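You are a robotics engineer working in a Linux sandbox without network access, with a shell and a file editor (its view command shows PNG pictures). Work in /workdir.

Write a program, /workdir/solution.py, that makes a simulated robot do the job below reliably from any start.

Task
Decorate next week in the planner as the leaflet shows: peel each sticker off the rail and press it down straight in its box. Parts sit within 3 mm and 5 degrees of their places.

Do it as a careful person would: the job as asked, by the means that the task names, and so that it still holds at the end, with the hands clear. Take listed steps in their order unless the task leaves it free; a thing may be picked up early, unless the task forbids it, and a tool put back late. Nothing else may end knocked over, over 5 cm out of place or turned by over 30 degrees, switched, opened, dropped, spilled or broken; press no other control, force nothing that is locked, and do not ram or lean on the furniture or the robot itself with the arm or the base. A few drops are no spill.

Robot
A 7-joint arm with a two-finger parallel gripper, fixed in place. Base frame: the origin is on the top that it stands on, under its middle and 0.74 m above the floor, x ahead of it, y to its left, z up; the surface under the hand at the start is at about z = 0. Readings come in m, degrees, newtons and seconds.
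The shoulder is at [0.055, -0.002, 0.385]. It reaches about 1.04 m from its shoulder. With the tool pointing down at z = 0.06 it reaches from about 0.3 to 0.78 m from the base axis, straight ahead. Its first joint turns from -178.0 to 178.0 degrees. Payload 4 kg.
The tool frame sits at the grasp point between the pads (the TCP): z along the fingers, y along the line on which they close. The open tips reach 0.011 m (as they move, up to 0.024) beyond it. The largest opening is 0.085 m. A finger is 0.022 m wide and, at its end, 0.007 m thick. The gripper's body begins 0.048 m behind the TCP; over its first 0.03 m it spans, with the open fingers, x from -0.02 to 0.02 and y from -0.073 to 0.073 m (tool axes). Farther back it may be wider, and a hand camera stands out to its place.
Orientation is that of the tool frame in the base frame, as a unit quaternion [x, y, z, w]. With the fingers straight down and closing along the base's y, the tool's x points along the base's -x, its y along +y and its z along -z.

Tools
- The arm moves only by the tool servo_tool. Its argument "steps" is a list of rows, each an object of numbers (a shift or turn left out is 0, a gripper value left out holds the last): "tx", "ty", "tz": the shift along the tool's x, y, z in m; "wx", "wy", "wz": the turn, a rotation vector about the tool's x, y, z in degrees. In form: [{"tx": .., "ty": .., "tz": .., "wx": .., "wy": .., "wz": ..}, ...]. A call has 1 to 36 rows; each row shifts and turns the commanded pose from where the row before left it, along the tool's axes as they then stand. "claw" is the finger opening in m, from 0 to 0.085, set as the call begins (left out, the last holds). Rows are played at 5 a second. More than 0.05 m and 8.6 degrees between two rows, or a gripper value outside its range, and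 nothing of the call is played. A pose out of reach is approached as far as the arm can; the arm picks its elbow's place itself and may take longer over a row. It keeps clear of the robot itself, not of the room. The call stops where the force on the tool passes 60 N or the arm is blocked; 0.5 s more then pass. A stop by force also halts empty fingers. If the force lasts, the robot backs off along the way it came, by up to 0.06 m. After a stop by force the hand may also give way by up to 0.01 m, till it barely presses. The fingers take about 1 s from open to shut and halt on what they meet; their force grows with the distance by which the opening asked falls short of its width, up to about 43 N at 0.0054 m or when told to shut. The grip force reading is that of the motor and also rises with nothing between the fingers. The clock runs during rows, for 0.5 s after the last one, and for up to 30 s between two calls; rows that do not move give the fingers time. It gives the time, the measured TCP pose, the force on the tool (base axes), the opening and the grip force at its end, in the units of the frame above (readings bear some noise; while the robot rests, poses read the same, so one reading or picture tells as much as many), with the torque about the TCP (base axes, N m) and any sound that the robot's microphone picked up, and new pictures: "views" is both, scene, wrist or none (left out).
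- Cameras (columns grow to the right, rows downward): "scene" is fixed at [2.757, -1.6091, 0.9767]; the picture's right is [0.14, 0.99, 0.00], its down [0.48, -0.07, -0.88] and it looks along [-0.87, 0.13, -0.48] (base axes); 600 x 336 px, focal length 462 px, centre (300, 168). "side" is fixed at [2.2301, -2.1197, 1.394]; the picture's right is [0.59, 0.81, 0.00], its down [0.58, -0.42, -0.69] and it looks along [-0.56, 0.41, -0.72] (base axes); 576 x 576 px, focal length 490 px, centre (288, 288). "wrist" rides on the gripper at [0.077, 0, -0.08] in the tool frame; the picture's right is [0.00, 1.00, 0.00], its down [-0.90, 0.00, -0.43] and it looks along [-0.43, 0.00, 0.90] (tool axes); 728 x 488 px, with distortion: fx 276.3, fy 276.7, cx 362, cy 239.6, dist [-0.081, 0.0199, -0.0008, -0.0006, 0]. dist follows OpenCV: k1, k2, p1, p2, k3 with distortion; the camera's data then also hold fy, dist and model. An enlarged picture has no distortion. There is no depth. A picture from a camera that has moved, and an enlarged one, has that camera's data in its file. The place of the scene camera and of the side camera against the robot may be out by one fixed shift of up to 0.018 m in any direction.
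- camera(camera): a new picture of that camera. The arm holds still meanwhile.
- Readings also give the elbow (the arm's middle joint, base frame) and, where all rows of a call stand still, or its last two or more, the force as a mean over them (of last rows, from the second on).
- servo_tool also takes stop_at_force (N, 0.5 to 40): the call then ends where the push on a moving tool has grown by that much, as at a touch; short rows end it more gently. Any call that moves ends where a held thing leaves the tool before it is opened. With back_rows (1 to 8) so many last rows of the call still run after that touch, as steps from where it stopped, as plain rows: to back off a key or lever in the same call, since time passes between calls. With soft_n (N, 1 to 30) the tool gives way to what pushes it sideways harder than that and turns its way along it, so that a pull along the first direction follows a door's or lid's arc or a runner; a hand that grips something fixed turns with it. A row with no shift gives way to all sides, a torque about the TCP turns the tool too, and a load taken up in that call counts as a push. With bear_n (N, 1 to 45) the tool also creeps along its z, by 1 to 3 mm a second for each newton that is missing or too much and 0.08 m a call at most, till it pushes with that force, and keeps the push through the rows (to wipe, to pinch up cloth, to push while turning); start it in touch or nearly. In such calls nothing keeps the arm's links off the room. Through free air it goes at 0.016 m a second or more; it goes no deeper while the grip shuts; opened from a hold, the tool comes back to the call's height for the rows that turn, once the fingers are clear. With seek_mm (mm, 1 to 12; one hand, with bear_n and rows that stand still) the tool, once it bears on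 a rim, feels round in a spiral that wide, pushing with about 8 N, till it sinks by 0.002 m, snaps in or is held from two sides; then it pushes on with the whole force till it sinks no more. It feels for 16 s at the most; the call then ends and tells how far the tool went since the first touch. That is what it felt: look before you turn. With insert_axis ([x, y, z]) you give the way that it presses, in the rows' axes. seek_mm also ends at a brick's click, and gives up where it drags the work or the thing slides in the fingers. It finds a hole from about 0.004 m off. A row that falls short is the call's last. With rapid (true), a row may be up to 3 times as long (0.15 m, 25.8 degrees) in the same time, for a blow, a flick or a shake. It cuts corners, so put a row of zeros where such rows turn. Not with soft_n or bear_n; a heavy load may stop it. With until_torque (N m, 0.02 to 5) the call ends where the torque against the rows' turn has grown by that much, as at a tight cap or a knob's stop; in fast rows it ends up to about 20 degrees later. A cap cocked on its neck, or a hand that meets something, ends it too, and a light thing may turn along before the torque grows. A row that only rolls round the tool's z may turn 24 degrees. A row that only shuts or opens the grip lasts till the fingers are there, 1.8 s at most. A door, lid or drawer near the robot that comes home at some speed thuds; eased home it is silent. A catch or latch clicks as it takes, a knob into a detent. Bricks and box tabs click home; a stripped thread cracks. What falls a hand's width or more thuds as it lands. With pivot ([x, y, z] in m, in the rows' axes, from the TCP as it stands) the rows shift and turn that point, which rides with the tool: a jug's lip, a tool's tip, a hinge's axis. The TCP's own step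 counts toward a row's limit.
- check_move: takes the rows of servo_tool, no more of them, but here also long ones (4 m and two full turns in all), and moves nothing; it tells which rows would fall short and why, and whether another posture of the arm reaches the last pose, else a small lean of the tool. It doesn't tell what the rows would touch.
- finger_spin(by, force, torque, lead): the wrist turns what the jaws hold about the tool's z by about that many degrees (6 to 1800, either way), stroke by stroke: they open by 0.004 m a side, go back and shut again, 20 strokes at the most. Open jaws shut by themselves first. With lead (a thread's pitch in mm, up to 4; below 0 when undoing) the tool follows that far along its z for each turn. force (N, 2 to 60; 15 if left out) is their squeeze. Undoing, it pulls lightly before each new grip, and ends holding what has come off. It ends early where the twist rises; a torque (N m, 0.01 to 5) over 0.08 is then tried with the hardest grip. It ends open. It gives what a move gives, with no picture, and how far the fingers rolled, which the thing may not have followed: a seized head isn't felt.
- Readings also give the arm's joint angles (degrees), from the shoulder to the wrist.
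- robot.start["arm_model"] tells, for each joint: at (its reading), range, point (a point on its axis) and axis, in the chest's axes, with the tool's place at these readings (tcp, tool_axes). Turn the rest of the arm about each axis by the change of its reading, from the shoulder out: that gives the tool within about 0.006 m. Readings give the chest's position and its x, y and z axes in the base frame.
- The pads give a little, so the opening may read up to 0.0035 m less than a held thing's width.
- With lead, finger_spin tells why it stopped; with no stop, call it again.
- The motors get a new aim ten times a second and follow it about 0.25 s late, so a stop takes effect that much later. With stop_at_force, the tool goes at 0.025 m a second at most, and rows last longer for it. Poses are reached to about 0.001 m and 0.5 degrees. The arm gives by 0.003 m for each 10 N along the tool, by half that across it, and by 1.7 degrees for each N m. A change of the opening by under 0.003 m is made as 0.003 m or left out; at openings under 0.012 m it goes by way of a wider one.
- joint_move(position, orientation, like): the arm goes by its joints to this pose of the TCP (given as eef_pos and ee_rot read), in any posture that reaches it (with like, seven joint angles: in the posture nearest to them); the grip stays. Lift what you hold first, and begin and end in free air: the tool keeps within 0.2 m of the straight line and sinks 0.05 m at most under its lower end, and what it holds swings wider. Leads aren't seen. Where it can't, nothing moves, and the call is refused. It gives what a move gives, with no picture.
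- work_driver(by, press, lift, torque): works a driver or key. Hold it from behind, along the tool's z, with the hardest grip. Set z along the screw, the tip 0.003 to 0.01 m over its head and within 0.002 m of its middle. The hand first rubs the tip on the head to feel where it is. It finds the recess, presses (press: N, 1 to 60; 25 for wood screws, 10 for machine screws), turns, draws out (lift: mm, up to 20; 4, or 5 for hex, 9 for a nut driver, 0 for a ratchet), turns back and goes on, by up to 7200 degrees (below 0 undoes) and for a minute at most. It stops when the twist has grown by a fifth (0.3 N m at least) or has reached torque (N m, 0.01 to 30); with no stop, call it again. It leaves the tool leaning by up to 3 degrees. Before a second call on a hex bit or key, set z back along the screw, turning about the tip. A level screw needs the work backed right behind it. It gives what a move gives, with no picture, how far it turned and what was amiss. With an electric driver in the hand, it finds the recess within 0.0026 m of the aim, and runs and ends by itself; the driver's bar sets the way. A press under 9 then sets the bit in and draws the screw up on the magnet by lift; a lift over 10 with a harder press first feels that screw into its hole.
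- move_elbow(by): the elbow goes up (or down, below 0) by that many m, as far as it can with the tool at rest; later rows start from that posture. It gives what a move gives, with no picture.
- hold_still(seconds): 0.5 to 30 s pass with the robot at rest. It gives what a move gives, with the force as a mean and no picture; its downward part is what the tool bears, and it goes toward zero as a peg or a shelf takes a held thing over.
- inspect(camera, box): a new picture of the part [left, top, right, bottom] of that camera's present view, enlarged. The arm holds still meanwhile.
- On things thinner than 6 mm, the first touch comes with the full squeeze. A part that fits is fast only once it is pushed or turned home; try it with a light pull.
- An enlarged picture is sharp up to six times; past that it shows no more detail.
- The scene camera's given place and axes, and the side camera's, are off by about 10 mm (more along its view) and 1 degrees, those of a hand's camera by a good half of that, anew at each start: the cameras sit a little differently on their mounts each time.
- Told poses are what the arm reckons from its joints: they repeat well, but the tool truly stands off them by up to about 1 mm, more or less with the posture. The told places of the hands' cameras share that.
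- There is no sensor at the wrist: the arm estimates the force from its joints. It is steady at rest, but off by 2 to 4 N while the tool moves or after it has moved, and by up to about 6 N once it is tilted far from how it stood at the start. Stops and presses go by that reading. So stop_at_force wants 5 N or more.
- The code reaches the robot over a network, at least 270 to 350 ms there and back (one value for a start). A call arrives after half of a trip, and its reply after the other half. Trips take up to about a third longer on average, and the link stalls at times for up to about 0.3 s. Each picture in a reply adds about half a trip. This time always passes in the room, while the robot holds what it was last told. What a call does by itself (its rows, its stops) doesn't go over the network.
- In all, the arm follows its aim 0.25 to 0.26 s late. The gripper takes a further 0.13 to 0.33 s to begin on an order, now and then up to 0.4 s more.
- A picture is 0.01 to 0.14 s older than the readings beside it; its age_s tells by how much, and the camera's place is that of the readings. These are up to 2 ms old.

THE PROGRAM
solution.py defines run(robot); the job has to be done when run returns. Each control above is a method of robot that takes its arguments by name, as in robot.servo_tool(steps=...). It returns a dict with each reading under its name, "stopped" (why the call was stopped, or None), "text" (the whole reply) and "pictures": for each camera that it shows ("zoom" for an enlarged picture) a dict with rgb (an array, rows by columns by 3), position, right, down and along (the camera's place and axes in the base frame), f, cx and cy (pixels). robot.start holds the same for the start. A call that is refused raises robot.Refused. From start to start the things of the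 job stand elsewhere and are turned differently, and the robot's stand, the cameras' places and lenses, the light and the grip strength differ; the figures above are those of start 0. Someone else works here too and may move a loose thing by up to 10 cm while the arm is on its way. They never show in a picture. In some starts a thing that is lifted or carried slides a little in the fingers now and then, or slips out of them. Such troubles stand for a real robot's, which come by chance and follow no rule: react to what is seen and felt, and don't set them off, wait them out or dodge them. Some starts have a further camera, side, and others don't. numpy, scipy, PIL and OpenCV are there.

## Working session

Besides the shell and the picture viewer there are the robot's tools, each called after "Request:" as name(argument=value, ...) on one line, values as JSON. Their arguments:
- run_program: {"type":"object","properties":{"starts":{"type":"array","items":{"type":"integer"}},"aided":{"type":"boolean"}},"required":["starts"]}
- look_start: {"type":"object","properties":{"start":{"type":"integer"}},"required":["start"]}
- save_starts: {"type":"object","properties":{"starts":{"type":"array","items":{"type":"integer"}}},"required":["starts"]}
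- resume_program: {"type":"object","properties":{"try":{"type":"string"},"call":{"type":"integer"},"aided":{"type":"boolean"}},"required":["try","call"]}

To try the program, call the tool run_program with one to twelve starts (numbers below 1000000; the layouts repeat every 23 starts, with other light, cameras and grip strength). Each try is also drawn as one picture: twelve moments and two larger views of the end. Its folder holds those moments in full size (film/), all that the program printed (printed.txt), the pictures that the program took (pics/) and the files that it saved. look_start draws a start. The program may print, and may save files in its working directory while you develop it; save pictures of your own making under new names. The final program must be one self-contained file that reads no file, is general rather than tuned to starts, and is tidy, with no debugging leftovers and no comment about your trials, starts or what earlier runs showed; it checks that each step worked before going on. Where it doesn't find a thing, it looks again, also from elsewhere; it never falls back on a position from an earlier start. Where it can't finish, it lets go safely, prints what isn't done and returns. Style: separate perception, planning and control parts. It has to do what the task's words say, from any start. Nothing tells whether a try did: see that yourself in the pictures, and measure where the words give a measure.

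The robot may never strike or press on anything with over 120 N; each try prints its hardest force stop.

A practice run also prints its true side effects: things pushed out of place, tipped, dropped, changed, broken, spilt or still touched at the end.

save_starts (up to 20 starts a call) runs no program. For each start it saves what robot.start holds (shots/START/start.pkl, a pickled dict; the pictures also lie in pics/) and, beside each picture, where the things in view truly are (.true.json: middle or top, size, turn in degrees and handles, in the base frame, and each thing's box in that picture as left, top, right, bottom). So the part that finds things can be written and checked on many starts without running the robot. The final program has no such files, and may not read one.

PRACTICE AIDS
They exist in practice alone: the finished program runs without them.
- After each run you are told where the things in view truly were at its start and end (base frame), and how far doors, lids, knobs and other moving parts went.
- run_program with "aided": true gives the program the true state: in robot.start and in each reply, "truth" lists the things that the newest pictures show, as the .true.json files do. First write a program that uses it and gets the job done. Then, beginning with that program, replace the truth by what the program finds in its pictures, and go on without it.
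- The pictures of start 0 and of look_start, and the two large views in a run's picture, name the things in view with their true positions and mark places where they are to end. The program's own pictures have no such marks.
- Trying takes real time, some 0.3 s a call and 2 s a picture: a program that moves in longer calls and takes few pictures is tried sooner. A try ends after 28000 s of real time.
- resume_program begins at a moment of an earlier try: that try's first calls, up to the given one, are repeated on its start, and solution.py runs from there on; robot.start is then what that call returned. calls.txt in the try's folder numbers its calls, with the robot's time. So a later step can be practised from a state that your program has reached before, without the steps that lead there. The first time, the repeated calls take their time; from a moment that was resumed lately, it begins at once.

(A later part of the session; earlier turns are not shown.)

Request:
run_program(starts=[4,6,3,22,18,39,11,42], aided=true)

```text
start 4: the program ran to its end; ended at 118 s after 42 calls; force stops 0; side effects: none; picture: runs/031_start4/film.png
truly, at the start (base frame, m): blue dotted sticker middle [0.348, 0.011, 0.079], turned 45.0 degrees; yellow sunflower sticker middle [0.391, 0.054, 0.079], turned 45.0 degrees; purple garland sticker middle [0.449, 0.111, 0.079], turned 45.0 degrees; green gingham sticker middle [0.506, 0.169, 0.079], turned 45.0 degrees; black night-flower sticker middle [0.549, 0.212, 0.079], turned 45.0 degrees; teal checklist sticker middle [0.592, 0.256, 0.079], turned 45.0 degrees; red pinstripe sticker middle [0.635, 0.299, 0.079], turned 45.0 degrees; orange striped sticker middle [0.694, 0.355, 0.079], turned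 45.0 degrees; pink paw-print sticker middle [0.75, 0.414, 0.079], turned 45.0 degrees; brown leopard sticker middle [0.793, 0.457, 0.079], turned 45.0 degrees; layout leaflet middle [0.392, 0.42, 0.133], turned 31.0 degrees
truly, at the end (base frame, m): blue dotted sticker middle [0.348, 0.011, 0.079], turned 45.0 degrees; yellow sunflower sticker middle [0.391, 0.054, 0.079], turned 45.0 degrees; purple garland sticker middle [0.449, 0.111, 0.079], turned 45.0 degrees; green gingham sticker middle [0.506, 0.169, 0.079], turned 45.0 degrees; black night-flower sticker middle [0.549, 0.212, 0.079], turned 45.0 degrees; teal checklist sticker middle [0.592, 0.256, 0.079], turned 45.0 degrees; red pinstripe sticker middle [0.635, 0.299, 0.079], turned 45.0 degrees; orange striped sticker middle [0.694, 0.355, 0.079], turned 45.0 degrees; pink paw-print sticker middle [0.75, 0.414, 0.079], turned 45.0 degrees; brown leopard sticker middle [0.793, 0.457, 0.079], turned 45.0 degrees; open weekly planner middle [0.687, 0.119, 0.024], turned 45.0 degrees; sticker board middle [0.658, 0.149, 0.04], turned 45.0 degrees; layout leaflet middle [0.392, 0.42, 0.133], turned 31.0 degrees
Stopped: the views of the planner do not agree
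Not done: no sticker is placed.

start 6: the program ran to its end; ended at 351 s after 192 calls; force stops 0; side effects: week black is still touched; picture: runs/031_start6/film.png
truly, at the start (base frame, m): blue dotted sticker middle [0.104, -0.238, 0.079], turned 0.0 degrees; yellow sunflower sticker middle [0.165, -0.238, 0.079], turned 0.0 degrees; purple garland sticker middle [0.246, -0.24, 0.079], turned 0.0 degrees; green gingham sticker middle [0.327, -0.238, 0.079], turned 0.0 degrees; black night-flower sticker middle [0.388, -0.238, 0.079], turned 0.0 degrees; teal checklist sticker middle [0.449, -0.238, 0.079], turned 0.0 degrees; red pinstripe sticker middle [0.51, -0.238, 0.079], turned 0.0 degrees; orange striped sticker middle [0.592, -0.24, 0.079], turned 0.0 degrees; pink paw-print sticker middle [0.673, -0.238, 0.079], turned 0.0 degrees; brown leopard sticker middle [0.734, -0.238, 0.079], turned 0.0 degrees; sticker board middle [0.42, -0.36, 0.04], turned 0.0 degrees; open weekly planner middle [0.42, -0.402, 0.024], turned 0.0 degrees; layout leaflet middle [0.462, 0.019, 0.133], turned 12.0 degrees
truly, at the end (base frame, m): blue dotted sticker middle [0.104, -0.238, 0.079], turned 0.0 degrees; yellow sunflower sticker middle [0.165, -0.238, 0.079], turned 0.0 degrees; purple garland sticker middle [0.246, -0.24, 0.079], turned 0.0 degrees; green gingham sticker middle [0.327, -0.238, 0.079], turned 0.0 degrees; black night-flower sticker middle [0.463, -0.423, 0.218], turned -1.0 degrees; teal checklist sticker middle [0.449, -0.238, 0.079], turned 0.0 degrees; red pinstripe sticker middle [0.51, -0.238, 0.079], turned 0.0 degrees; orange striped sticker middle [0.592, -0.24, 0.079], turned 0.0 degrees; pink paw-print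 sticker middle [0.673, -0.239, 0.079], turned 0.0 degrees; brown leopard sticker middle [0.734, -0.239, 0.079], turned 0.0 degrees; open weekly planner middle [0.419, -0.407, 0.024], turned -1.0 degrees; sticker board middle [0.42, -0.36, 0.04], turned 0.0 degrees; layout leaflet middle [0.462, 0.019, 0.133], turned 12.0 degrees
Not done: NOTES row 1, MON row 2, TUE row 1, WED row 3, THU row 2, FRI row 1, SAT row 3, SUN row 2, MON-TUE strip, SAT-SUN strip

start 3: the program ran to its end; ended at 411 s after 221 calls; force stops 0; side effects: none; picture: runs/031_start3/film.png
truly, at the start (base frame, m): blue dotted sticker middle [0.846, 0.238, 0.079], turned -180.0 degrees; yellow sunflower sticker middle [0.785, 0.238, 0.079], turned -180.0 degrees; purple garland sticker middle [0.704, 0.239, 0.079], turned -180.0 degrees; green gingham sticker middle [0.623, 0.238, 0.079], turned -180.0 degrees; black night-flower sticker middle [0.562, 0.238, 0.079], turned -180.0 degrees; teal checklist sticker middle [0.501, 0.238, 0.079], turned -180.0 degrees; red pinstripe sticker middle [0.44, 0.238, 0.079], turned -180.0 degrees; orange striped sticker middle [0.358, 0.239, 0.079], turned -180.0 degrees; pink paw-print sticker middle [0.277, 0.238, 0.079], turned -180.0 degrees; brown leopard sticker middle [0.216, 0.238, 0.079], turned -180.0 degrees; open weekly planner middle [0.53, 0.402, 0.024], turned -180.0 degrees; sticker board middle [0.53, 0.36, 0.04], turned -180.0 degrees; layout leaflet middle [0.479, 0.057, 0.133], turned 175.0 degrees
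truly, at the end (base frame, m): blue dotted sticker middle [0.846, 0.238, 0.079], turned 180.0 degrees; yellow sunflower sticker middle [0.785, 0.238, 0.079], turned 180.0 degrees; purple garland sticker middle [0.704, 0.24, 0.079], turned 180.0 degrees; green gingham sticker middle [0.623, 0.238, 0.079], turned 180.0 degrees; black night-flower sticker middle [0.485, 0.423, 0.216], turned 179.0 degrees; teal checklist sticker middle [0.501, 0.238, 0.079], turned 180.0 degrees; red pinstripe sticker middle [0.44, 0.238, 0.079], turned 180.0 degrees; orange striped sticker middle [0.358, 0.24, 0.079], turned 180.0 degrees; pink paw-print sticker middle [0.277, 0.238, 0.079], turned 180.0 degrees; brown leopard sticker middle [0.216, 0.238, 0.079], turned 180.0 degrees; open weekly planner middle [0.528, 0.409, 0.024], turned 179.0 degrees; sticker board middle [0.53, 0.36, 0.04], turned 180.0 degrees; layout leaflet middle [0.479, 0.057, 0.133], turned 175.0 degrees
Not done: NOTES row 1, MON row 2, TUE row 1, WED row 3, THU row 2, FRI row 1, SAT row 3, SUN row 2, MON-TUE strip, SAT-SUN strip

start 22: the program ran to its end; ended at 212 s after 108 calls; force stops 0; side effects: none; picture: runs/031_start22/film.png
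truly, at the start (base frame, m): blue dotted sticker middle [0.767, -0.43, 0.079], turned 135.0 degrees; yellow sunflower sticker middle [0.724, -0.386, 0.079], turned 135.0 degrees; purple garland sticker middle [0.667, -0.328, 0.079], turned 135.0 degrees; green gingham sticker middle [0.609, -0.272, 0.079], turned 135.0 degrees; black night-flower sticker middle [0.566, -0.228, 0.079], turned 135.0 degrees; teal checklist sticker middle [0.522, -0.185, 0.079], turned 135.0 degrees; red pinstripe sticker middle [0.479, -0.142, 0.079], turned 135.0 degrees; orange striped sticker middle [0.423, -0.084, 0.079], turned 135.0 degrees; pink paw-print sticker middle [0.364, -0.027, 0.079], turned 135.0 degrees; brown leopard sticker middle [0.321, 0.016, 0.079], turned 135.0 degrees; layout leaflet middle [0.449, -0.482, 0.133], turned 148.0 degrees; sticker board middle [0.629, -0.12, 0.04], turned 135.0 degrees; open weekly planner middle [0.659, -0.09, 0.024], turned 135.0 degrees
truly, at the end (base frame, m): blue dotted sticker middle [0.767, -0.429, 0.079], turned 135.0 degrees; purple garland sticker middle [0.667, -0.328, 0.079], turned 135.0 degrees; green gingham sticker middle [0.609, -0.272, 0.079], turned 135.0 degrees; black night-flower sticker middle [0.643, -0.042, 0.02], turned 141.0 degrees; teal checklist sticker middle [0.522, -0.185, 0.079], turned 135.0 degrees; red pinstripe sticker middle [0.479, -0.142, 0.079], turned 135.0 degrees; orange striped sticker middle [0.423, -0.084, 0.079], turned 135.0 degrees; pink paw-print sticker middle [0.364, -0.027, 0.079], turned 135.0 degrees; brown leopard sticker middle [0.321, 0.016, 0.079], turned 135.0 degrees; open weekly planner middle [0.661, -0.087, 0.024], turned 134.0 degrees; sticker board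 middle [0.629, -0.12, 0.04], turned 135.0 degrees
Not done: NOTES row 1, MON row 2, TUE row 1, WED row 3, THU row 2, FRI row 1, SAT row 3, SUN row 2, MON-TUE strip, SAT-SUN strip

start 18: the program ran to its end; ended at 353 s after 187 calls; force stops 0; side effects: week black is still touched; picture: runs/031_start18/film.png
truly, at the start (base frame, m): blue dotted sticker middle [-0.006, 0.294, 0.079], turned 45.0 degrees; yellow sunflower sticker middle [0.038, 0.337, 0.079], turned 45.0 degrees; purple garland sticker middle [0.096, 0.394, 0.079], turned 45.0 degrees; green gingham sticker middle [0.152, 0.452, 0.079], turned 45.0 degrees; black night-flower sticker middle [0.196, 0.495, 0.079], turned 45.0 degrees; teal checklist sticker middle [0.239, 0.538, 0.079], turned 45.0 degrees; red pinstripe sticker middle [0.282, 0.582, 0.079], turned 45.0 degrees; orange striped sticker middle [0.34, 0.638, 0.079], turned 45.0 degrees; pink paw-print sticker middle [0.397, 0.696, 0.079], turned 45.0 degrees; brown leopard sticker middle [0.44, 0.74, 0.079], turned 45.0 degrees; layout leaflet middle [0.105, 0.652, 0.133], turned 48.0 degrees; sticker board middle [0.304, 0.431, 0.04], turned 45.0 degrees
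truly, at the end (base frame, m): purple garland sticker middle [0.096, 0.394, 0.079], turned 45.0 degrees; green gingham sticker middle [0.152, 0.452, 0.079], turned 45.0 degrees; black night-flower sticker middle [0.376, 0.419, 0.217], turned 44.0 degrees; teal checklist sticker middle [0.239, 0.538, 0.079], turned 45.0 degrees; red pinstripe sticker middle [0.282, 0.582, 0.079], turned 45.0 degrees; orange striped sticker middle [0.34, 0.638, 0.079], turned 45.0 degrees; pink paw-print sticker middle [0.397, 0.696, 0.079], turned 45.0 degrees; brown leopard sticker middle [0.44, 0.74, 0.079], turned 45.0 degrees; open weekly planner middle [0.334, 0.4, 0.024], turned 45.0 degrees; sticker board middle [0.304, 0.431, 0.04], turned 45.0 degrees; layout leaflet middle [0.105, 0.652, 0.133], turned 48.0 degrees
Not done: NOTES row 1, MON row 2, TUE row 1, WED row 3, THU row 2, FRI row 1, SAT row 3, SUN row 2, MON-TUE strip, SAT-SUN strip

start 39: the program ran to its end; ended at 551 s after 298 calls; force stops 0; side effects: none; picture: runs/031_start39/film.png
truly, at the start (base frame, m): blue dotted sticker middle [0.204, 0.212, 0.079], turned 0.0 degrees; yellow sunflower sticker middle [0.265, 0.212, 0.079], turned 0.0 degrees; purple garland sticker middle [0.346, 0.21, 0.079], turned 0.0 degrees; green gingham sticker middle [0.428, 0.212, 0.079], turned 0.0 degrees; black night-flower sticker middle [0.489, 0.212, 0.079], turned 0.0 degrees; teal checklist sticker middle [0.55, 0.212, 0.079], turned 0.0 degrees; red pinstripe sticker middle [0.611, 0.212, 0.079], turned 0.0 degrees; orange striped sticker middle [0.692, 0.21, 0.079], turned 0.0 degrees; pink paw-print sticker middle [0.773, 0.212, 0.079], turned 0.0 degrees; brown leopard sticker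 middle [0.834, 0.212, 0.079], turned 0.0 degrees; layout leaflet middle [0.4, 0.465, 0.133], turned -12.0 degrees; sticker board middle [0.52, 0.09, 0.04], turned 0.0 degrees; open weekly planner middle [0.52, 0.048, 0.024], turned 0.0 degrees
truly, at the end (base frame, m): blue dotted sticker middle [0.204, 0.212, 0.079], turned 0.0 degrees; yellow sunflower sticker middle [0.265, 0.212, 0.079], turned 0.0 degrees; purple garland sticker middle [0.346, 0.21, 0.079], turned 0.0 degrees; green gingham sticker middle [0.428, 0.212, 0.079], turned 0.0 degrees; black night-flower sticker middle [0.556, 0.02, 0.02], turned -3.0 degrees; teal checklist sticker middle [0.55, 0.212, 0.079], turned 0.0 degrees; red pinstripe sticker middle [0.611, 0.212, 0.079], turned 0.0 degrees; orange striped sticker middle [0.692, 0.21, 0.079], turned 0.0 degrees; pink paw-print sticker middle [0.773, 0.211, 0.079], turned 0.0 degrees; brown leopard sticker middle [0.834, 0.211, 0.079], turned 0.0 degrees; open weekly planner middle [0.517, 0.036, 0.024], turned -2.0 degrees; sticker board middle [0.52, 0.09, 0.04], turned 0.0 degrees
Not done: NOTES row 1, MON row 2, TUE row 1, WED row 3, THU row 2, FRI row 1, SAT row 3, SUN row 2, MON-TUE strip, SAT-SUN strip

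start 11: the program ran to its end; ended at 508 s after 270 calls; force stops 0; side effects: week black is still touched; picture: runs/031_start11/film.png
truly, at the start (base frame, m): purple garland sticker middle [0.296, -0.24, 0.079], turned 0.0 degrees; green gingham sticker middle [0.377, -0.238, 0.079], turned 0.0 degrees; black night-flower sticker middle [0.438, -0.238, 0.079], turned 0.0 degrees; teal checklist sticker middle [0.499, -0.238, 0.079], turned 0.0 degrees; red pinstripe sticker middle [0.56, -0.238, 0.079], turned 0.0 degrees; orange striped sticker middle [0.642, -0.24, 0.079], turned 0.0 degrees; pink paw-print sticker middle [0.723, -0.238, 0.079], turned 0.0 degrees; brown leopard sticker middle [0.784, -0.238, 0.079], turned 0.0 degrees; layout leaflet middle [0.452, 0.014, 0.133], turned -17.0 degrees; sticker board middle [0.47, -0.36, 0.04], turned 0.0 degrees; open weekly planner middle [0.47, -0.402, 0.024], turned 0.0 degrees
truly, at the end (base frame, m): purple garland sticker middle [0.296, -0.24, 0.079], turned 0.0 degrees; green gingham sticker middle [0.377, -0.238, 0.079], turned 0.0 degrees; black night-flower sticker middle [0.513, -0.419, 0.219], turned 0.0 degrees; teal checklist sticker middle [0.499, -0.238, 0.079], turned 0.0 degrees; red pinstripe sticker middle [0.56, -0.238, 0.079], turned 0.0 degrees; orange striped sticker middle [0.642, -0.24, 0.079], turned 0.0 degrees; pink paw-print sticker middle [0.723, -0.239, 0.079], turned 0.0 degrees; brown leopard sticker middle [0.784, -0.239, 0.079], turned 0.0 degrees; open weekly planner middle [0.469, -0.403, 0.024], turned 0.0 degrees; sticker board middle [0.47, -0.36, 0.04], turned 0.0 degrees; layout leaflet middle [0.452, 0.014, 0.133], turned -17.0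 degrees
Not done: NOTES row 1, MON row 2, TUE row 1, WED row 3, THU row 2, FRI row 1, SAT row 3, SUN row 2, MON-TUE strip, SAT-SUN strip

start 42: the program ran to its end; ended at 421 s after 197 calls; force stops 0; side effects: week yellow is still touched; week black is still touched; picture: runs/031_start42/film.png
truly, at the start (base frame, m): blue dotted sticker middle [0.288, 0.204, 0.079], turned 90.0 degrees; yellow sunflower sticker middle [0.288, 0.265, 0.079], turned 90.0 degrees; purple garland sticker middle [0.289, 0.346, 0.079], turned 90.0 degrees; green gingham sticker middle [0.288, 0.427, 0.079], turned 90.0 degrees; black night-flower sticker middle [0.288, 0.488, 0.079], turned 90.0 degrees; teal checklist sticker middle [0.288, 0.549, 0.079], turned 90.0 degrees; red pinstripe sticker middle [0.288, 0.61, 0.079], turned 90.0 degrees; orange striped sticker middle [0.289, 0.692, 0.079], turned 90.0 degrees; pink paw-print sticker middle [0.288, 0.773, 0.079], turned 90.0 degrees; brown leopard sticker middle [0.288, 0.834, 0.079], turned 90.0 degrees; open weekly planner middle [0.452, 0.52, 0.024], turned 90.0 degrees; sticker board middle [0.41, 0.52, 0.04], turned 90.0 degrees
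truly, at the end (base frame, m): blue dotted sticker middle [0.288, 0.204, 0.079], turned 90.0 degrees; yellow sunflower sticker middle [0.381, 0.543, 0.215], turned 180.0 degrees; purple garland sticker middle [0.29, 0.346, 0.079], turned 90.0 degrees; black night-flower sticker middle [0.356, 0.483, 0.23], turned -51.0 degrees; teal checklist sticker middle [0.389, 0.423, 0.02], turned 83.0 degrees; red pinstripe sticker middle [0.331, 0.278, 0.009], turned -142.0 degrees; orange striped sticker middle [0.29, 0.692, 0.079], turned 90.0 degrees; pink paw-print sticker middle [0.288, 0.773, 0.079], turned 90.0 degrees; brown leopard sticker middle [0.288, 0.834, 0.079], turned 90.0 degrees; sticker board middle [0.41, 0.52, 0.04], turned 90.0 degrees; open weekly planner middle [0.458, 0.523, 0.024], turned 86.0 degrees; layout leaflet middle [0.032, 0.474, 0.133], turned 90.0 degrees
Not done: NOTES row 1, MON row 2, TUE row 1, WED row 3, THU row 2, FRI row 1, SAT row 3, SUN row 2, MON-TUE strip, SAT-SUN strip
```

```bash
cd /workdir; cut -c1-150 runs/031_start4/log.txt | head -40; grep -h TRIAL runs/031*/log.txt | cut -d' ' -f4- | sort | cut -d'|' -f1 | awk '{v=$1; $1=""; $2=""; $3=""; $4=""; a[v]=a[v] " [" $0 "]"} END {for (v in a) print v ":" a[v]}' | sed 's/\[ */[/g'
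```

```text
[0 0s] guess 0.93 (691.7 108.8 20.0 | 48.0)
[0 0s] guess 0.61 (55.0 214.2 20.0 | 24.0)
[0 0s] guess 0.88 (651.5 97.3 20.0 | 42.0)
[4 9s] guess 0.92 (683.6 132.9 20.0 | 48.0)
[4 9s]  planner (688.8 126.7 34.3 | 45.3) 126
[4 9s] spot (688.8 126.7 34.3 | 45.3) true (687.0 119.0 20.0 | 45.0)
[4 9s] rail at None -1.00
[6 13s] rail at (17.9 2.3 0.0 | -0.2) 0.61
[8 18s]  planner (687.5 125.4 32.7 | 45.2) 79
[10 28s]  planner (695.4 110.9 31.0 | 45.1) 104
[12 32s]  planner (695.8 116.2 33.0 | 45.2) 82
[14 38s]  planner (693.8 122.0 21.4 | 45.2) 55
[16 43s]  planner (687.9 129.2 28.9 | 45.0) 102
[16 43s] calib [-7.68 -0.46 10.28 -9.06  2.61 -1.68] (689.1 118.1 21.8 | 45.2) misfit 10.7
[18 47s] guess 0.93 (687.2 130.7 20.0 | 48.0)
[18 47s]  planner (689.1 126.4 33.5 | 45.3) 118
[18 47s] spot (689.1 126.4 33.5 | 45.3) true (687.0 119.0 20.0 | 45.0)
[18 47s] rail at (-6.8 6.6 0.0 | 0.2) 0.78
[20 52s]  planner (687.5 125.5 33.3 | 45.2) 116
[22 62s]  planner (695.4 110.8 31.1 | 45.1) 89
[24 66s]  planner (695.8 116.5 33.2 | 45.1) 92
[26 73s]  planner (694.7 121.0 21.5 | 45.2) 66
[28 77s]  planner (687.7 129.2 28.5 | 45.0) 124
[28 77s] calib [-7.72 -0.02 10.06 -8.05  2.22 -0.55] (689.0 118.1 22.1 | 45.2) misfit 10.9
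[30 81s] guess 0.93 (687.4 130.4 20.0 | 48.0)
[30 81s]  planner (688.9 126.5 33.9 | 45.3) 121
[30 81s] spot (688.9 126.5 33.9 | 45.3) true (687.0 119.0 20.0 | 45.0)
[30 81s] rail at (-6.8 7.6 0.0 | 0.2) 0.78
[32 86s]  planner (687.5 125.2 33.6 | 45.2) 114
[34 97s]  planner (695.5 110.8 31.2 | 45.1) 105
[36 101s]  planner (695.7 116.2 33.1 | 45.1) 87
[38 108s]  planner (694.7 121.0 22.0 | 45.2) 64
[40 112s]  planner (687.4 129.1 28.8 | 45.0) 138
[40 112s] calib [-7.74 -0.03 10.38 -7.82  3.03 -1.88] (689.0 118.0 22.0 | 45.3) misfit 10.6
[40 112s] TROUBLE the views of the planner do not agree
[42 117s] end real 144
light: [-0.3,-0.3 0.2,0.2] [-0.0,0.2 -1.6,1.7] [0.7,1.8 2.4,7.2] [0.2,-0.3 0.5,-0.3] [-0.0,-0.2 -3.0,-0.2] [0.0,0.0 -1.5,0.8] [0.0,0.0 -3.5,0.5] [-0.0,-0.0 -0.4,0.3]
wait: [0.0,0.0 -0.0,0.2] [-0.3,-0.2 -0.5,-0.3] [0.3,0.3 1.0,0.7] [-0.2,0.5 -0.2,0.7] [-0.3,0.5 -3.6,0.2] [0.0,-0.3 -0.8,-0.0] [-0.0,-0.2 -0.8,-0.2] [0.0,-0.2 -2.0,0.7] [-0.0,-0.0 -0.3,0.2]
base: [-0.2,-0.5 -1.3,-0.5] [0.0,0.0 -0.5,0.0] [-0.0,-0.2 -1.0,-0.0] [0.0,0.0 -2.0,0.6] [-0.3,0.2 -0.5,0.2] [0.0,-0.2 0.3,0.2] [0.5,-0.8 -0.5,0.2] [0.0,0.2 0.3,0.2]
fast: [-0.0,1.5 -0.3,1.8] [-0.0,0.8 -0.0,0.5] [-0.3,0.4 -0.3,0.7] [0.0,0.0 0.0,-0.2] [-0.3,-0.7 -0.7,-0.3] [-0.0,-0.0 -1.5,0.5] [0.0,0.0 0.0,0.0] [-0.0,-0.2 -0.5,-0.5]
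up1: [0.0,0.2 0.3,0.7] [-0.2,1.0 -1.0,1.2] [0.2,0.0 0.2,0.0] [-0.1,-0.3 -1.2,-0.4] [-0.0,0.3 -3.0,0.8]
heavy: [0.0,0.0 -0.5,-0.0] [0.0,-0.0 -3.2,0.4] [-0.2,-0.0 -0.0,-0.2] [-0.3,-0.2 0.0,-0.0] [-0.0,0.5 -0.2,0.5] [-0.0,-0.2 -0.5,-0.2] [0.0,0.2 -0.8,0.5]
shx: [0.0,0.0 0.0,0.0] [0.0,0.0 0.0,0.3] [0.0,0.0 -0.2,0.0] [-0.2,1.2 -3.5,1.2] [0.2,-1.0 0.5,-0.5] [-0.3,0.2 -0.7,0.1] [0.0,0.0 -3.5,0.3] [-0.0,0.1 -1.5,1.8]
up3: [-0.3,0.2 -0.3,0.2] [-0.6,0.2 -0.3,0.5] [-1.3,-1.2 -1.4,-1.3] [0.0,0.0 -3.2,0.7] [-0.1,1.5 -1.8,3.0] [0.3,-0.5 -0.5,-0.2] [-0.3,-0.3 -3.0,0.3]
sh+y: [-0.2,-0.2 -0.2,0.0] [0.0,0.0 -1.0,0.0] [-0.0,0.0 0.2,0.0] [0.0,0.0 -0.2,-0.3] [0.0,0.0 0.0,-0.2] [-0.2,0.3 -1.0,1.0] [-0.2,0.0 -0.8,0.5] [-0.0,-0.5 -0.3,-0.8]
t56: [-0.3,-0.0] [-0.3,-0.0] [0.0,0.0] [-0.8,0.6] [0.1,0.0] [-0.2,0.5] [0.0,0.2]
t84: [0.3,-0.2 0.5,-0.5] [0.3,-0.5 -0.1,-0.2] [0.0,0.0 0.0,0.0] [-0.0,-0.0 -0.2,-0.0] [0.0,0.0 -0.2,0.2]
sh-y: [0.0,0.0 -0.3,-0.3] [-0.3,0.3 -1.3,0.7] [0.0,0.0 0.3,-0.0] [0.0,0.0 -3.8,0.2] [0.0,0.0 -0.2,-0.0] [0.0,0.0 0.0,0.0] [0.0,-0.2 -0.5,-0.5] [0.0,0.0 -1.1,2.2]
```

```bash
cd /workdir; grep -v "^\[[0-9]* [0-9]*s\] seat" runs/031_start42/log.txt | cut -c1-170 | sed -n 14,90p
```

```text
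[17 45s] guess 0.95 (448.6 521.2 20.0 | 90.0)
[17 45s]  planner (452.8 521.3 20.4 | 89.9) 143
[17 45s] spot (452.8 521.3 20.4 | 89.9) true (452.0 520.0 20.0 | 90.0)
[17 45s] rail at (1.1 -0.0 0.0 | -0.0) 0.90
[19 49s]  planner (452.7 521.1 20.3 | 89.9) 144
[21 53s] leaflet (-48.0 232.0 47.0 | 0.0) 0.76
[21 53s] read 10
[23 59s] rail -317.2/2.6/0.6 -256.3/2.3/0.3 -175.0/1.6/0.3 -94.0/3.5/0.0 -32.8/3.1/0.3 28.2/3.2/-0.6 87.5/3.2/0.3 170.3/1.5/-0.3
[23 59s] assign ['blue', 'yellow', 'purple', 'green', 'black', 'teal', 'red', 'orange'] left ['TUE row 1', 'FRI row 1']
[25 64s] rail -94.0/4.0/-0.3 -32.8/4.0/0.3 28.2/4.0/0.0 87.5/3.7/0.0 170.3/2.3/-0.3 251.8/3.7/-0.3 312.4/4.0/-0.6
[25 64s] assign ['blue', 'yellow', 'purple', 'green', 'black', 'teal', 'red', 'orange', 'pink', 'brown'] left []
[25 64s] ===== black real 84
[25 64s] plan 0/25 side 1 tilts 35/68 [ 35.  70.   0.  65. -51.  84.  66.]
[28 74s] on rail (-0.2 1.0 0.0 | -0.3)
[31 80s] still True 0.95 788
[33 83s] still True 0.92 1168
[36 91s] peeled gap 0.0003
[47 107s] TRIAL fast e0 1.2,0.0 d -0.0,-0.2 -0.5,-0.5 | dev 0.7,-0.4,0.1 lag 3.6 F [-1.2, 1.9, 5.6] drag 0.1,-0.0
[50 113s] unroll drag -0.2,-0.2
[60 129s] TRIAL sh-y e0 1.2,-1.3 d 0.0,-0.2 -0.5,-0.5 | dev 1.4,0.3,-4.2 lag 3.3 F [-2.9, -0.1, 6.7] drag 0.2,0.3
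[63 136s] unroll drag -0.1,-0.3
[69 146s] TRIAL t56 e0 -0.3,-3.0 d -0.3,-0.0 | dev 0.1,-0.2,-2.2 lag 3.3 F [-1.7, 0.4, 5.0] drag 0.1,0.4
[72 152s] unroll drag -0.2,-0.1
[82 167s] TRIAL up3 e0 -0.5,0.7 d 0.3,-0.5 -0.5,-0.2 | dev -0.6,0.2,-0.9 lag 0.0 F [0.6, 2.6, -0.4] drag -0.4,-0.1
[85 172s] unroll drag -0.2,0.7
[94 186s] TRIAL t84 e0 0.5,1.7 d 0.0,0.0 -0.2,0.2 | dev 0.5,-0.4,-4.5 lag 3.0 F [-2.6, 2.1, 4.6] drag -0.1,-0.6
[97 193s] unroll drag 0.0,0.1
[107 210s] TRIAL wait e0 0.3,-1.0 d -0.0,-0.2 -0.8,-0.2 | dev 0.4,-0.2,-4.0 lag 3.5 F [-2.8, 1.2, 4.7] drag 0.2,0.2
[109 217s] TROUBLE gone
[114 230s] guess 0.91 (448.2 520.8 20.0 | 90.0)
[114 230s]  planner (458.9 523.9 20.5 | 85.7) 135
[114 230s] spot (458.9 523.9 20.5 | 85.7) true (458.0 523.0 20.0 | 86.0)
[114 230s] rail at (-14.0 6.0 0.0 | 4.2) 0.90
[116 235s]  planner (458.8 523.9 20.4 | 85.8) 142
[116 235s] ===== teal real 597
[116 235s] plan 0/21 side 1 tilts 35/68 [ 40.  76.   0.  48. -50.  90.  55.]
[119 245s] on rail (0.3 0.2 0.0 | 0.6)
[122 251s] still True 0.92 909
[124 254s] still True 0.92 1172
[127 262s] TROUBLE the fingers are empty
[133 274s] guess 0.91 (454.9 526.8 20.0 | 90.0)
[133 274s]  planner (459.2 524.1 20.4 | 85.8) 130
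[133 274s] spot (459.2 524.1 20.4 | 85.8) true (458.0 523.0 20.0 | 86.0)
[133 274s] rail at (-14.0 6.0 0.0 | 4.2) 0.91
[135 279s]  planner (458.9 524.3 20.5 | 85.8) 136
[135 279s] ===== green real 714
[135 279s] plan 0/18 side 1 tilts 35/68 [ 32.  68.   0.  67. -43.  88.  68.]
[138 291s] on rail (0.3 0.2 0.0 | -0.0)
[141 296s] still True 0.88 1073
[143 299s] still True 0.86 1244
[146 307s] TROUBLE the fingers are empty
[151 321s] guess 0.90 (455.0 527.3 20.0 | 90.0)
[151 321s]  planner (458.9 524.0 20.5 | 85.8) 121
[151 321s] spot (458.9 524.0 20.5 | 85.8) true (458.0 523.0 20.0 | 86.0)
[151 321s] rail at (-14.0 6.0 0.0 | 4.2) 0.91
[153 325s]  planner (458.9 524.1 20.2 | 85.8) 128
[153 325s] ===== red real 827
[153 325s] plan 0/45 side 1 tilts 35/68 [  40.   72.    0.   70.  105.  -71. -105.]
[156 334s] on rail (1.9 -0.0 0.0 | -0.3)
[161 349s] still True 0.44 83
[163 353s] still True 0.93 984
[165 356s] STOP servo_tool stopped in row 3: the held thing left the tool; the commanded pose is now the measured one [1.2, 1.8, -1.2]
[166 360s] TROUBLE the fingers are empty
[171 368s] REFUSED joint_move it found no way there; nothing moved
[175 376s] guess 0.90 (455.0 527.1 20.0 | 90.0)
[175 376s]  planner (458.9 524.2 20.4 | 85.8) 116
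[175 376s] spot (458.9 524.2 20.4 | 85.8) true (458.0 523.0 20.0 | 86.0)
[175 376s] rail at (-14.0 6.0 0.0 | 4.2) 0.91
[177 381s]  planner (459.0 524.0 20.3 | 85.8) 122
[177 381s] ===== yellow real 962
[177 381s] plan 0/0 side -1 tilts 35/68 [  27.   66.    0.   73.  -22.   93. -107.]
[180 387s] on rail (0.0 1.5 0.0 | -0.3)
[183 393s] still True 0.92 1727
[185 397s] still True 0.85 1477
[188 405s] TROUBLE the fingers are empty
[193 412s] guess 0.90 (455.2 526.9 20.0 | 90.0)
[193 412s]  planner (459.1 523.9 20.6 | 85.8) 111
```

```bash
cd /workdir; for s in 6 3 22 18 39 11; do echo "## $s $(grep -h ' plan ' runs/031_start$s/log.txt | cut -c1-60 | head -2 | tr '\n' ' ')"; grep -E "TRIAL|TROUBLE|unroll" runs/031_start$s/log.txt | cut -d' ' -f3- | sed 's/TRIAL //; s/F \[.*\]//; s/unroll drag/U/' | awk '/^U/{printf " %s\n",$0; next} {printf "%s",$0}' | head -14 | cut -c1-120; done; sed -n 104,110p runs/031_start42/mycalls.txt | cut -c1-130; head -16 runs/030_start4/log.txt | cut -c1-120
```

```text
## 6 [31 69s] plan 0/0 side 1 tilts 35/68 [-59.  69.   0.  62. -2 
sh+y e0 -0.5,-0.0 d -0.0,0.0 0.2,0.0 | dev 0.4,-0.2,-2.4 lag 1.1  drag -0.1,-0.2 U 0.4,0.0
light e0 -1.0,-0.0 d 0.2,-0.3 0.5,-0.3 | dev -0.2,-0.2,-0.5 lag 0.7  drag -0.2,-0.1 U 0.3,-0.5
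up3 e0 -0.0,1.5 d -0.6,0.2 -0.3,0.5 | dev 0.5,0.6,2.2 lag -0.1  drag -0.2,0.1 U -0.0,-0.5
t56 e0 0.5,-1.7 d 0.0,0.2 | dev -0.3,-0.9,-1.9 lag 3.6  drag 0.2,0.2 U -0.3,-0.2
t84 e0 0.5,-0.0 d 0.0,0.0 0.0,0.0 | dev 0.3,-1.0,-3.0 lag 2.5  drag 0.1,-0.3 U -0.1,-2.3
wait e0 -0.3,-1.0 d -0.2,0.5 -0.2,0.7 | dev -0.3,-0.7,-4.3 lag 3.2  drag 0.1,0.0 U 0.1,-1.6
fast e0 -1.2,1.5 d -0.3,0.4 -0.3,0.7 | dev -0.9,0.6,-4.3 lag -0.8  drag 0.4,-0.0 U 0.2,-0.4
sh-y e0 0.5,-2.0 d 0.0,0.0 0.0,0.0 | dev 0.1,-1.0,-4.1 lag 3.4  drag -0.1,0.3 U 0.1,0.2
base e0 0.2,-0.5 d -0.3,0.2 -0.5,0.2 | dev 0.0,-0.7,-4.2 lag 3.3  drag -0.1,-0.1 U 0.0,0.0
heavy e0 -0.0,-0.7 d 0.0,0.0 -0.5,-0.0 | dev -0.0,-1.2,-4.4 lag 6.3  drag -0.4,-0.0 U -0.1,0.0
shx e0 1.7,-0.8 d -0.3,0.2 -0.7,0.1 | dev 2.0,-1.2,-4.3 lag 3.2  drag 0.1,0.1 U 0.1,0.1
up1 e0 -1.0,0.5 d -0.2,1.0 -1.0,1.2 | dev 0.0,-0.6,-3.9 lag -0.5  drag -0.1,-0.2 U -0.1,-0.0
TROUBLE the page is not felt where it should be
## 3 [24 56s] plan 0/-15 side -1 tilts 35/68 [ 52.  76.   0.  46. 
t84 e0 0.5,1.5 d -0.0,-0.0 -0.2,-0.0 | dev 0.0,-0.4,0.3 lag 3.8  drag 0.1,-0.3 U 0.1,0.1
shx e0 -1.3,-1.0 d 0.0,0.0 0.0,0.0 | dev 0.5,-0.2,-3.4 lag 2.1  drag -0.0,0.6 U -0.1,-0.2
sh-y e0 -0.0,-1.7 d 0.0,0.0 -0.3,-0.3 | dev 0.7,-0.7,-4.1 lag 1.4  drag 0.0,0.2 U 0.3,-2.3
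sh+y e0 -0.2,0.5 d -0.2,-0.2 -0.2,0.0 | dev 0.0,-0.0,-4.6 lag 2.9  drag 0.1,0.1 U 0.0,-0.1
up3 e0 -0.0,-1.0 d -0.3,0.2 -0.3,0.2 | dev 0.3,-0.3,-1.1 lag 0.4  drag -0.0,0.3 U -0.1,-3.1
up1 e0 -0.5,-0.5 d 0.0,0.2 0.3,0.7 | dev 0.3,-0.2,-2.8 lag 0.6  drag 0.1,-0.1 U 0.1,-0.4
fast e0 -1.7,-0.8 d 0.0,0.0 0.0,-0.2 | dev -0.0,-0.1,-3.3 lag 0.2  drag 0.3,0.4 U 0.2,0.4
base e0 0.2,0.2 d 0.0,-0.2 0.3,0.2 | dev 0.5,-0.3,-4.3 lag 3.2  drag -0.2,-0.3 U 0.1,0.0
wait e0 -0.2,-0.2 d 0.0,0.0 -0.0,0.2 | dev 0.4,-0.9,-4.2 lag 3.3  drag 0.2,0.1 U -0.0,-0.1
t56 e0 -0.5,-1.5 d 0.0,0.0 | dev 0.4,-0.6,-2.9 lag 2.6  drag -0.1,0.5 U 0.0,-0.1
light e0 -0.2,1.2 d -0.3,-0.3 0.2,0.2 | dev 0.2,-0.6,-1.0 lag 0.2  drag 0.1,0.1 U -0.3,-0.2
heavy e0 -1.0,-0.0 d -0.0,0.5 -0.2,0.5 | dev -0.2,-1.0,-4.5 lag 6.2  drag 0.2,0.0 U 0.9,-1.1
shx e0 1.0,1.7 d 0.2,-1.0 0.5,-0.5 | dev 0.6,0.7,-4.3 lag 3.2  drag -0.1,-0.1 U 0.0,-0.3
heavy e0 -0.3,-2.0 d -0.3,-0.2 0.0,-0.0 | dev 0.1,-0.1,-4.6 lag 6.1  drag 0.0,0.0 U -0.1,-0.0
## 22 [25 54s] plan 0/-15 side -1 tilts 35/68 [  3.  73.   0.  54. 
shx e0 0.0,0.2 d 0.0,0.0 0.0,0.3 | dev 0.2,0.7,-1.0 lag 2.5  drag 0.1,0.2 U 0.6,-2.3
sh+y e0 -0.8,-2.2 d 0.0,0.0 -0.2,-0.3 | dev -0.1,-0.5,-3.3 lag 2.2  drag 0.0,-0.3 U 0.2,0.2
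heavy e0 -0.3,-1.5 d -0.2,-0.0 -0.0,-0.2 | dev -0.2,-1.0,-4.5 lag 6.2  drag 0.0,-0.3 U 0.0,-0.1
base e0 0.5,-0.5 d 0.0,0.2 0.3,0.2 | dev 0.8,-0.9,-4.4 lag 3.1  drag 0.1,0.0 U 0.1,-0.2
wait e0 -0.3,-0.7 d 0.3,0.3 1.0,0.7 | dev 0.8,-0.8,-4.4 lag 3.1  drag 0.1,-0.2 U -0.1,-0.2
TROUBLE the page is not felt where it should be
## 18 [38 86s] plan 0/0 side 1 tilts 35/68 [ 39.  56.   0. 106. -7 
up1 e0 -2.0,-0.2 d 0.2,0.0 0.2,0.0 | dev -0.5,-0.8,0.4 lag -0.1  drag 0.1,-0.2 U -0.1,0.1
up3 e0 -0.2,-0.5 d -1.3,-1.2 -1.4,-1.3 | dev 0.4,0.0,2.8 lag 0.7  drag 0.1,-0.2 U 0.1,-0.3
wait e0 -0.3,-0.7 d -0.3,-0.2 -0.5,-0.3 | dev 0.4,-0.1,-3.7 lag 1.8  drag -0.0,0.1 U -0.1,0.0
sh+y e0 0.7,0.3 d -0.0,-0.5 -0.3,-0.8 | dev 1.4,-0.0,-3.8 lag 3.7  drag 0.4,0.1 U -0.4,-0.0
t56 e0 -1.2,-3.3 d 0.1,0.0 | dev 0.2,-1.0,-2.2 lag 3.3  drag -0.0,0.2 U 0.3,-0.3
base e0 -0.5,0.5 d 0.0,0.0 -0.5,0.0 | dev -0.1,-0.8,-4.0 lag 3.5  drag -0.2,-0.1 U 0.1,-0.1
light e0 0.3,-0.5 d 0.0,0.0 -1.5,0.8 | dev 0.1,-0.1,-0.9 lag 0.3  drag 0.1,0.2 U -0.0,-0.3
heavy e0 0.8,1.2 d 0.0,0.2 -0.8,0.5 | dev 0.9,0.1,-4.2 lag 6.5  drag -0.1,0.2 U -0.1,0.1
fast e0 -0.7,0.2 d -0.0,1.5 -0.3,1.8 | dev -0.1,0.1,-3.6 lag -0.1  drag -0.1,-0.3 U 0.0,-0.1
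sh-y e0 0.2,0.7 d 0.0,0.0 -0.2,-0.0 | dev 0.4,-0.8,-3.7 lag 1.8  drag 0.0,-0.2 U -0.3,-0.6
shx e0 0.2,-0.2 d 0.0,0.0 -0.2,0.0 | dev 1.1,-0.2,-3.7 lag 3.8  drag 0.2,-0.1 U 0.1,0.0
TROUBLE the page is not felt where it should be
## 39 [29 74s] plan 0/0 side 1 tilts 35/68 [-11.  55.   0. 108. -6 
fast e0 0.7,-0.8 d 0.0,0.0 0.0,0.0 | dev 0.9,-0.2,-0.0 lag 3.5  drag -0.1,-0.4 U -0.3,-0.4
t84 e0 -0.3,-1.2 d 0.3,-0.2 0.5,-0.5 | dev 0.2,-0.6,-0.5 lag 3.0  drag -0.0,0.1 U 0.1,0.2
t56 e0 -1.5,-0.5 d -0.2,0.5 | dev -0.5,-0.8,-1.1 lag 2.4  drag -0.1,0.1 U -0.1,0.1
sh-y e0 -1.0,0.3 d 0.0,0.0 0.3,-0.0 | dev -0.4,-0.1,-2.1 lag 1.4  drag 0.1,-0.2 U -0.8,-2.8
wait e0 -0.7,-1.5 d 0.0,-0.3 -0.8,-0.0 | dev 0.1,-0.9,-4.0 lag 1.5  drag 0.0,-0.1 U -1.0,-3.6
light e0 -1.0,-1.2 d -0.0,-0.2 -3.0,-0.2 | dev -0.7,-0.6,-1.0 lag 0.2  drag 0.1,-0.2 U 0.1,-0.0
up1 e0 0.5,0.2 d -0.0,0.3 -3.0,0.8 | dev -0.6,-1.1,-3.8 lag -0.1  drag -0.1,-0.3 U -0.0,-0.1
shx e0 0.5,0.7 d -0.2,1.2 -3.5,1.2 | dev 0.9,-0.9,-4.8 lag 2.7  drag 0.2,0.4 U -0.1,0.0
sh+y e0 -0.8,1.2 d 0.0,0.0 0.0,-0.2 | dev -0.0,-0.5,-4.5 lag 3.0  drag 0.2,-0.2 U -0.2,0.4
base e0 -1.5,0.3 d 0.0,0.0 -2.0,0.6 | dev -0.4,-0.7,-4.5 lag 3.0  drag 0.2,-0.2 U 0.0,-0.4
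heavy e0 -0.3,-1.0 d 0.0,-0.0 -3.2,0.4 | dev -0.2,-0.8,-4.6 lag 6.1  drag -0.1,0.2 U -0.1,-0.0
up3 e0 -0.5,0.2 d 0.0,0.0 -3.2,0.7 | dev -0.8,-0.0,-1.7 lag 0.1  drag -0.3,-0.2 U 0.1,-0.3
light e0 0.5,-0.8 d 0.0,0.0 -3.5,0.5 | dev -0.4,-0.3,-1.6 lag -0.4  drag -0.1,0.0 U -0.0,0.0
sh-y e0 0.0,1.5 d 0.0,0.0 -3.8,0.2 | dev -0.3,-0.2,-4.5 lag 3.0  drag -0.0,-0.2 U -0.1,-0.3
## 11 [33 81s] plan 0/8 side 1 tilts 35/68 [-58.  70.   0.  62. -3 
heavy e0 0.7,-0.3 d -0.0,-0.2 -0.5,-0.2 | dev 1.7,1.2,-4.2 lag 6.5  drag -0.1,-0.0 U 0.0,-0.2
up1 e0 -2.3,-3.0 d -0.1,-0.3 -1.2,-0.4 | dev -0.4,-1.0,-3.2 lag 0.3  drag -0.1,0.5 U 0.2,-0.2
base e0 -0.5,-1.5 d -0.2,-0.5 -1.3,-0.5 | dev -0.9,-0.2,-4.3 lag 3.2  drag -0.1,0.2 U -0.2,0.0
up3 e0 -0.5,0.7 d -0.1,1.5 -1.8,3.0 | dev -1.0,0.7,-0.6 lag 0.6  drag 0.3,0.1 U -0.1,-0.7
fast e0 0.7,-0.8 d -0.0,-0.0 -1.5,0.5 | dev -0.6,-0.2,-3.0 lag 0.5  drag -0.2,0.4 U 0.0,-0.1
wait e0 1.0,-0.3 d 0.0,-0.2 -2.0,0.7 | dev -0.3,0.0,-4.1 lag 3.4  drag -0.1,0.2 U 0.1,0.1
sh-y e0 -0.5,0.2 d -0.3,0.3 -1.3,0.7 | dev -1.4,-0.1,-4.4 lag 3.1  drag -0.2,0.1 U -0.1,0.2
sh+y e0 0.4,2.0 d -0.2,0.0 -0.8,0.5 | dev -1.1,1.6,-4.2 lag 3.3  drag -0.1,-0.1 U 0.3,-0.1
light e0 0.7,-2.5 d -0.0,-0.0 -0.4,0.3 | dev -1.7,0.3,-0.7 lag 0.5  drag -0.2,0.2 U -0.0,-0.3
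shx e0 2.7,0.0 d -0.0,0.1 -1.5,1.8 | dev 0.9,0.0,-4.2 lag 3.3  drag -0.0,0.1 U -0.1,-0.1
t56 e0 -1.2,-1.6 d -0.8,0.6 | dev -1.8,0.4,-2.5 lag 3.0  drag 0.2,0.2 U -0.0,0.0
t84 e0 -0.6,3.2 d 0.3,-0.5 -0.1,-0.2 | dev -2.0,-0.2,-5.7 lag 1.8  drag -0.3,-0.2 U 0.1,-1.2
fast e0 0.3,-1.5 d -0.3,-0.7 -0.7,-0.3 | dev -1.8,-0.0,-2.9 lag 0.6  drag -0.1,0.6 U 0.2,-0.0
sh-y e0 1.8,-1.5 d 0.0,0.0 -1.1,2.2 | dev -1.2,-0.6,-4.2 lag 3.3  drag -0.1,0.2 U -0.2,0.1
104 servo_tool 3 sim 207.5 at 514.1 took 11.0 cpu 28.8 [0.4619, 0.5573, 0.0474] [-1.5, 2.5, 2.1] 0.0049 
105 camera 0 sim 207.5 at 525.1 took 2.5 cpu 28.8 None None None 
106 servo_tool 3 sim 210.2 at 528.3 took 5.4 cpu 29.5 [0.4617, 0.5576, 0.0475] [-2.0, 2.6, 2.2] 0.0128 
107 camera 0 sim 210.2 at 533.7 took 2.0 cpu 29.5 None None None 
108 servo_tool 3 sim 213.4 at 536.3 took 9.0 cpu 30.2 [0.4627, 0.5577, 0.049] [0.5, 3.2, 3.4] 0.0043 
109 servo_tool 13 sim 216.8 at 545.3 took 10.0 cpu 30.2 [0.4549, 0.5569, 0.0682] [0.1, 1.8, 0.5] 0.0041 
110 servo_tool 3 sim 218.2 at 555.3 took 3.4 cpu 30.2 [0.4554, 0.5568, 0.0685] [0.3, 2.0, 0.7] 0.0041 
[0 0s] guess 0.93 (691.7 108.8 20.0 | 48.0)
[0 0s] guess 0.61 (55.0 214.2 20.0 | 24.0)
[0 0s] guess 0.88 (651.5 97.3 20.0 | 42.0)
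[4 9s] guess 0.92 (683.6 132.9 20.0 | 48.0)
[4 9s]  planner (688.9 126.7 34.2 | 45.3) 128
[4 9s] spot (688.9 126.7 34.2 | 45.3) true (687.0 119.0 20.0 | 45.0)
[4 9s] rail at None -1.00
[6 13s] rail at (17.9 2.3 0.0 | -0.2) 0.62
[8 18s]  planner (687.5 125.3 32.9 | 45.2) 81
[10 28s]  planner (695.5 110.9 31.1 | 45.1) 106
[12 32s]  planner (695.6 116.2 33.1 | 45.2) 84
[14 39s]  planner (696.8 118.8 33.9 | 45.2) 75
[16 44s]  planner (687.7 129.2 28.9 | 45.0) 124
[16 44s] calib [-7.38 -0.47 10.98 -8.19 -0.5   3.36] (689.1 118.0 21.4 | 44.9) misfit 1.0
[18 47s] guess 0.90 (685.0 119.6 20.0 | 42.0)
[18 47s]  planner (689.0 118.2 21.9 | 45.0) 136
```

```bash
cd /workdir; grep -E "seat(0|5|4|13) " runs/031_start39/log.txt | sed -n 13,36p | cut -d' ' -f3- | sed 's/ 0.0 |/ |/; s/pg.*lag/lag/' | cut -c1-110; grep -E "seat(0|5|4|13) " runs/031_start11/log.txt | sed -n 7,18p | cut -d' ' -f3- | sed 's/ 0.0 |/ |/; s/pg.*lag/lag/' | cut -c1-110
```

```text
seat5 0.93 (-0.7 -1.8 | 0.8) a531 T(1.0 3.4 8.1 | 0.4) t15 lag 1.5 
seat13 0.84 (-1.5 -1.5 | -1.6) a386 T(-0.1 1.6 7.9 | 0.4) t22 lag 1.0 
seat0 0.93 (-1.0 -1.2 | -0.4) a583 T(0.8 4.4 8.7 | -0.1) t18 lag 0.2 
seat5 0.88 (-1.0 -1.5 | -0.8) a492 T(0.9 3.4 8.8 | -0.1) t28 lag 0.4 
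seat13 0.78 (-4.0 -1.4 | -6.0) a438 T(0.9 2.4 6.8 | -0.1) t24 lag 0.4 
seat0 0.94 (0.5 0.2 | 0.4) a550 T(1.8 5.7 7.8 | -0.1) t8 lag -0.1 
seat5 0.92 (0.5 0.5 | -0.4) a439 T(1.9 4.8 7.8 | -0.0) t19 lag 0.7 
seat13 0.76 (-2.5 1.0 | -7.2) a386 T(2.0 3.8 6.8 | -0.1) t24 lag 1.7 
seat0 0.95 (0.5 0.7 | -0.4) a542 T(1.8 5.6 6.8 | -0.0) t3 lag 2.7 
seat5 0.95 (0.3 2.0 | -0.4) a388 T(2.0 6.2 7.9 | 0.0) t14 lag 3.6 
seat13 0.73 (-3.0 1.9 | -4.8) a343 T(2.0 5.2 8.0 | 0.0) t23 lag 3.1 
seat0 0.95 (-0.8 1.2 | -0.4) a544 T(0.9 6.4 6.8 | 0.1) t0 lag 3.0 
seat5 0.95 (-0.7 1.3 | -0.4) a444 T(1.1 5.3 5.9 | 0.1) t0 lag 3.9 
seat13 0.89 (-0.8 1.0 | 0.4) a356 T(1.0 4.4 4.9 | 0.0) t0 lag 4.6 
seat0 0.95 (-1.5 0.3 | 0.8) a589 T(-0.1 6.2 7.0 | 0.1) t0 lag 3.0 
seat5 0.93 (-1.5 0.3 | 0.8) a465 T(-0.1 4.2 8.0 | 0.1) t15 lag 3.6 
seat13 0.78 (-3.5 0.9 | -4.0) a348 T(-0.0 3.2 8.0 | 0.1) t23 lag 3.1 
seat0 0.94 (-0.3 -1.0 | 0.4) a571 T(1.0 4.4 7.0 | 0.1) t6 lag 6.1 
seat5 0.93 (-0.2 -1.0 | 0.4) a434 T(0.9 3.6 7.8 | 0.1) t16 lag 6.9 
seat13 0.77 (-3.5 -0.6 | -8.0) a314 T(1.0 2.6 7.9 | 0.1) t25 lag 6.5 
seat0 0.93 (-0.5 0.2 | -0.4) a492 T(1.3 5.8 8.9 | -0.8) t17 lag 0.1 
seat5 0.91 (-0.5 0.2 | -0.8) a391 T(1.3 4.9 8.9 | -0.8) t25 lag 0.1 
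seat13 0.83 (-3.8 0.9 | -7.2) a387 T(1.4 2.9 6.8 | -0.8) t24 lag 0.2 
seat0 0.93 (0.5 -0.8 | -0.4) a480 T(2.2 5.2 8.8 | -0.8) t20 lag -0.4 
seat0 0.95 (-0.5 -1.5 | 2.0) a554 T(-1.7 3.2 8.5 | 1.0) t10 lag 3.2 
seat5 0.92 (-0.7 -2.0 | 1.6) a466 T(-1.7 1.0 9.4 | 1.0) t18 lag 3.9 
seat13 0.89 (-1.7 -2.0 | -0.8) a352 T(-1.7 0.0 8.4 | 1.0) t28 lag 3.7 
seat0 0.93 (-0.5 0.7 | -2.4) a473 T(-0.8 3.9 10.4 | -1.0) t21 lag 0.6 
seat5 0.91 (-0.6 2.2 | -2.0) a411 T(-0.8 3.9 9.4 | -1.0) t21 lag 0.7 
seat13 0.77 (-2.2 3.8 | -10.4) a410 T(-0.9 2.0 8.5 | -1.0) t23 lag 0.6 
seat0 0.94 (0.7 -0.8 | 0.8) a513 T(-0.5 3.3 8.1 | -0.0) t12 lag 0.5 
seat5 0.91 (0.7 -0.8 | 0.4) a405 T(0.6 2.4 9.2 | -0.0) t20 lag 0.8 
seat13 0.79 (-0.7 -0.3 | -4.8) a326 T(0.5 0.4 8.2 | -0.0) t26 lag 1.4 
seat0 0.95 (1.0 -0.3 | -0.4) a498 T(0.6 3.2 8.5 | -1.0) t9 lag 3.4 
seat5 0.93 (1.0 -0.5 | 0.4) a396 T(0.7 2.4 8.5 | -0.0) t13 lag 3.4 
seat13 0.75 (-1.0 0.5 | -6.8) a345 T(0.5 1.4 8.5 | -0.0) t27 lag 5.0 
```

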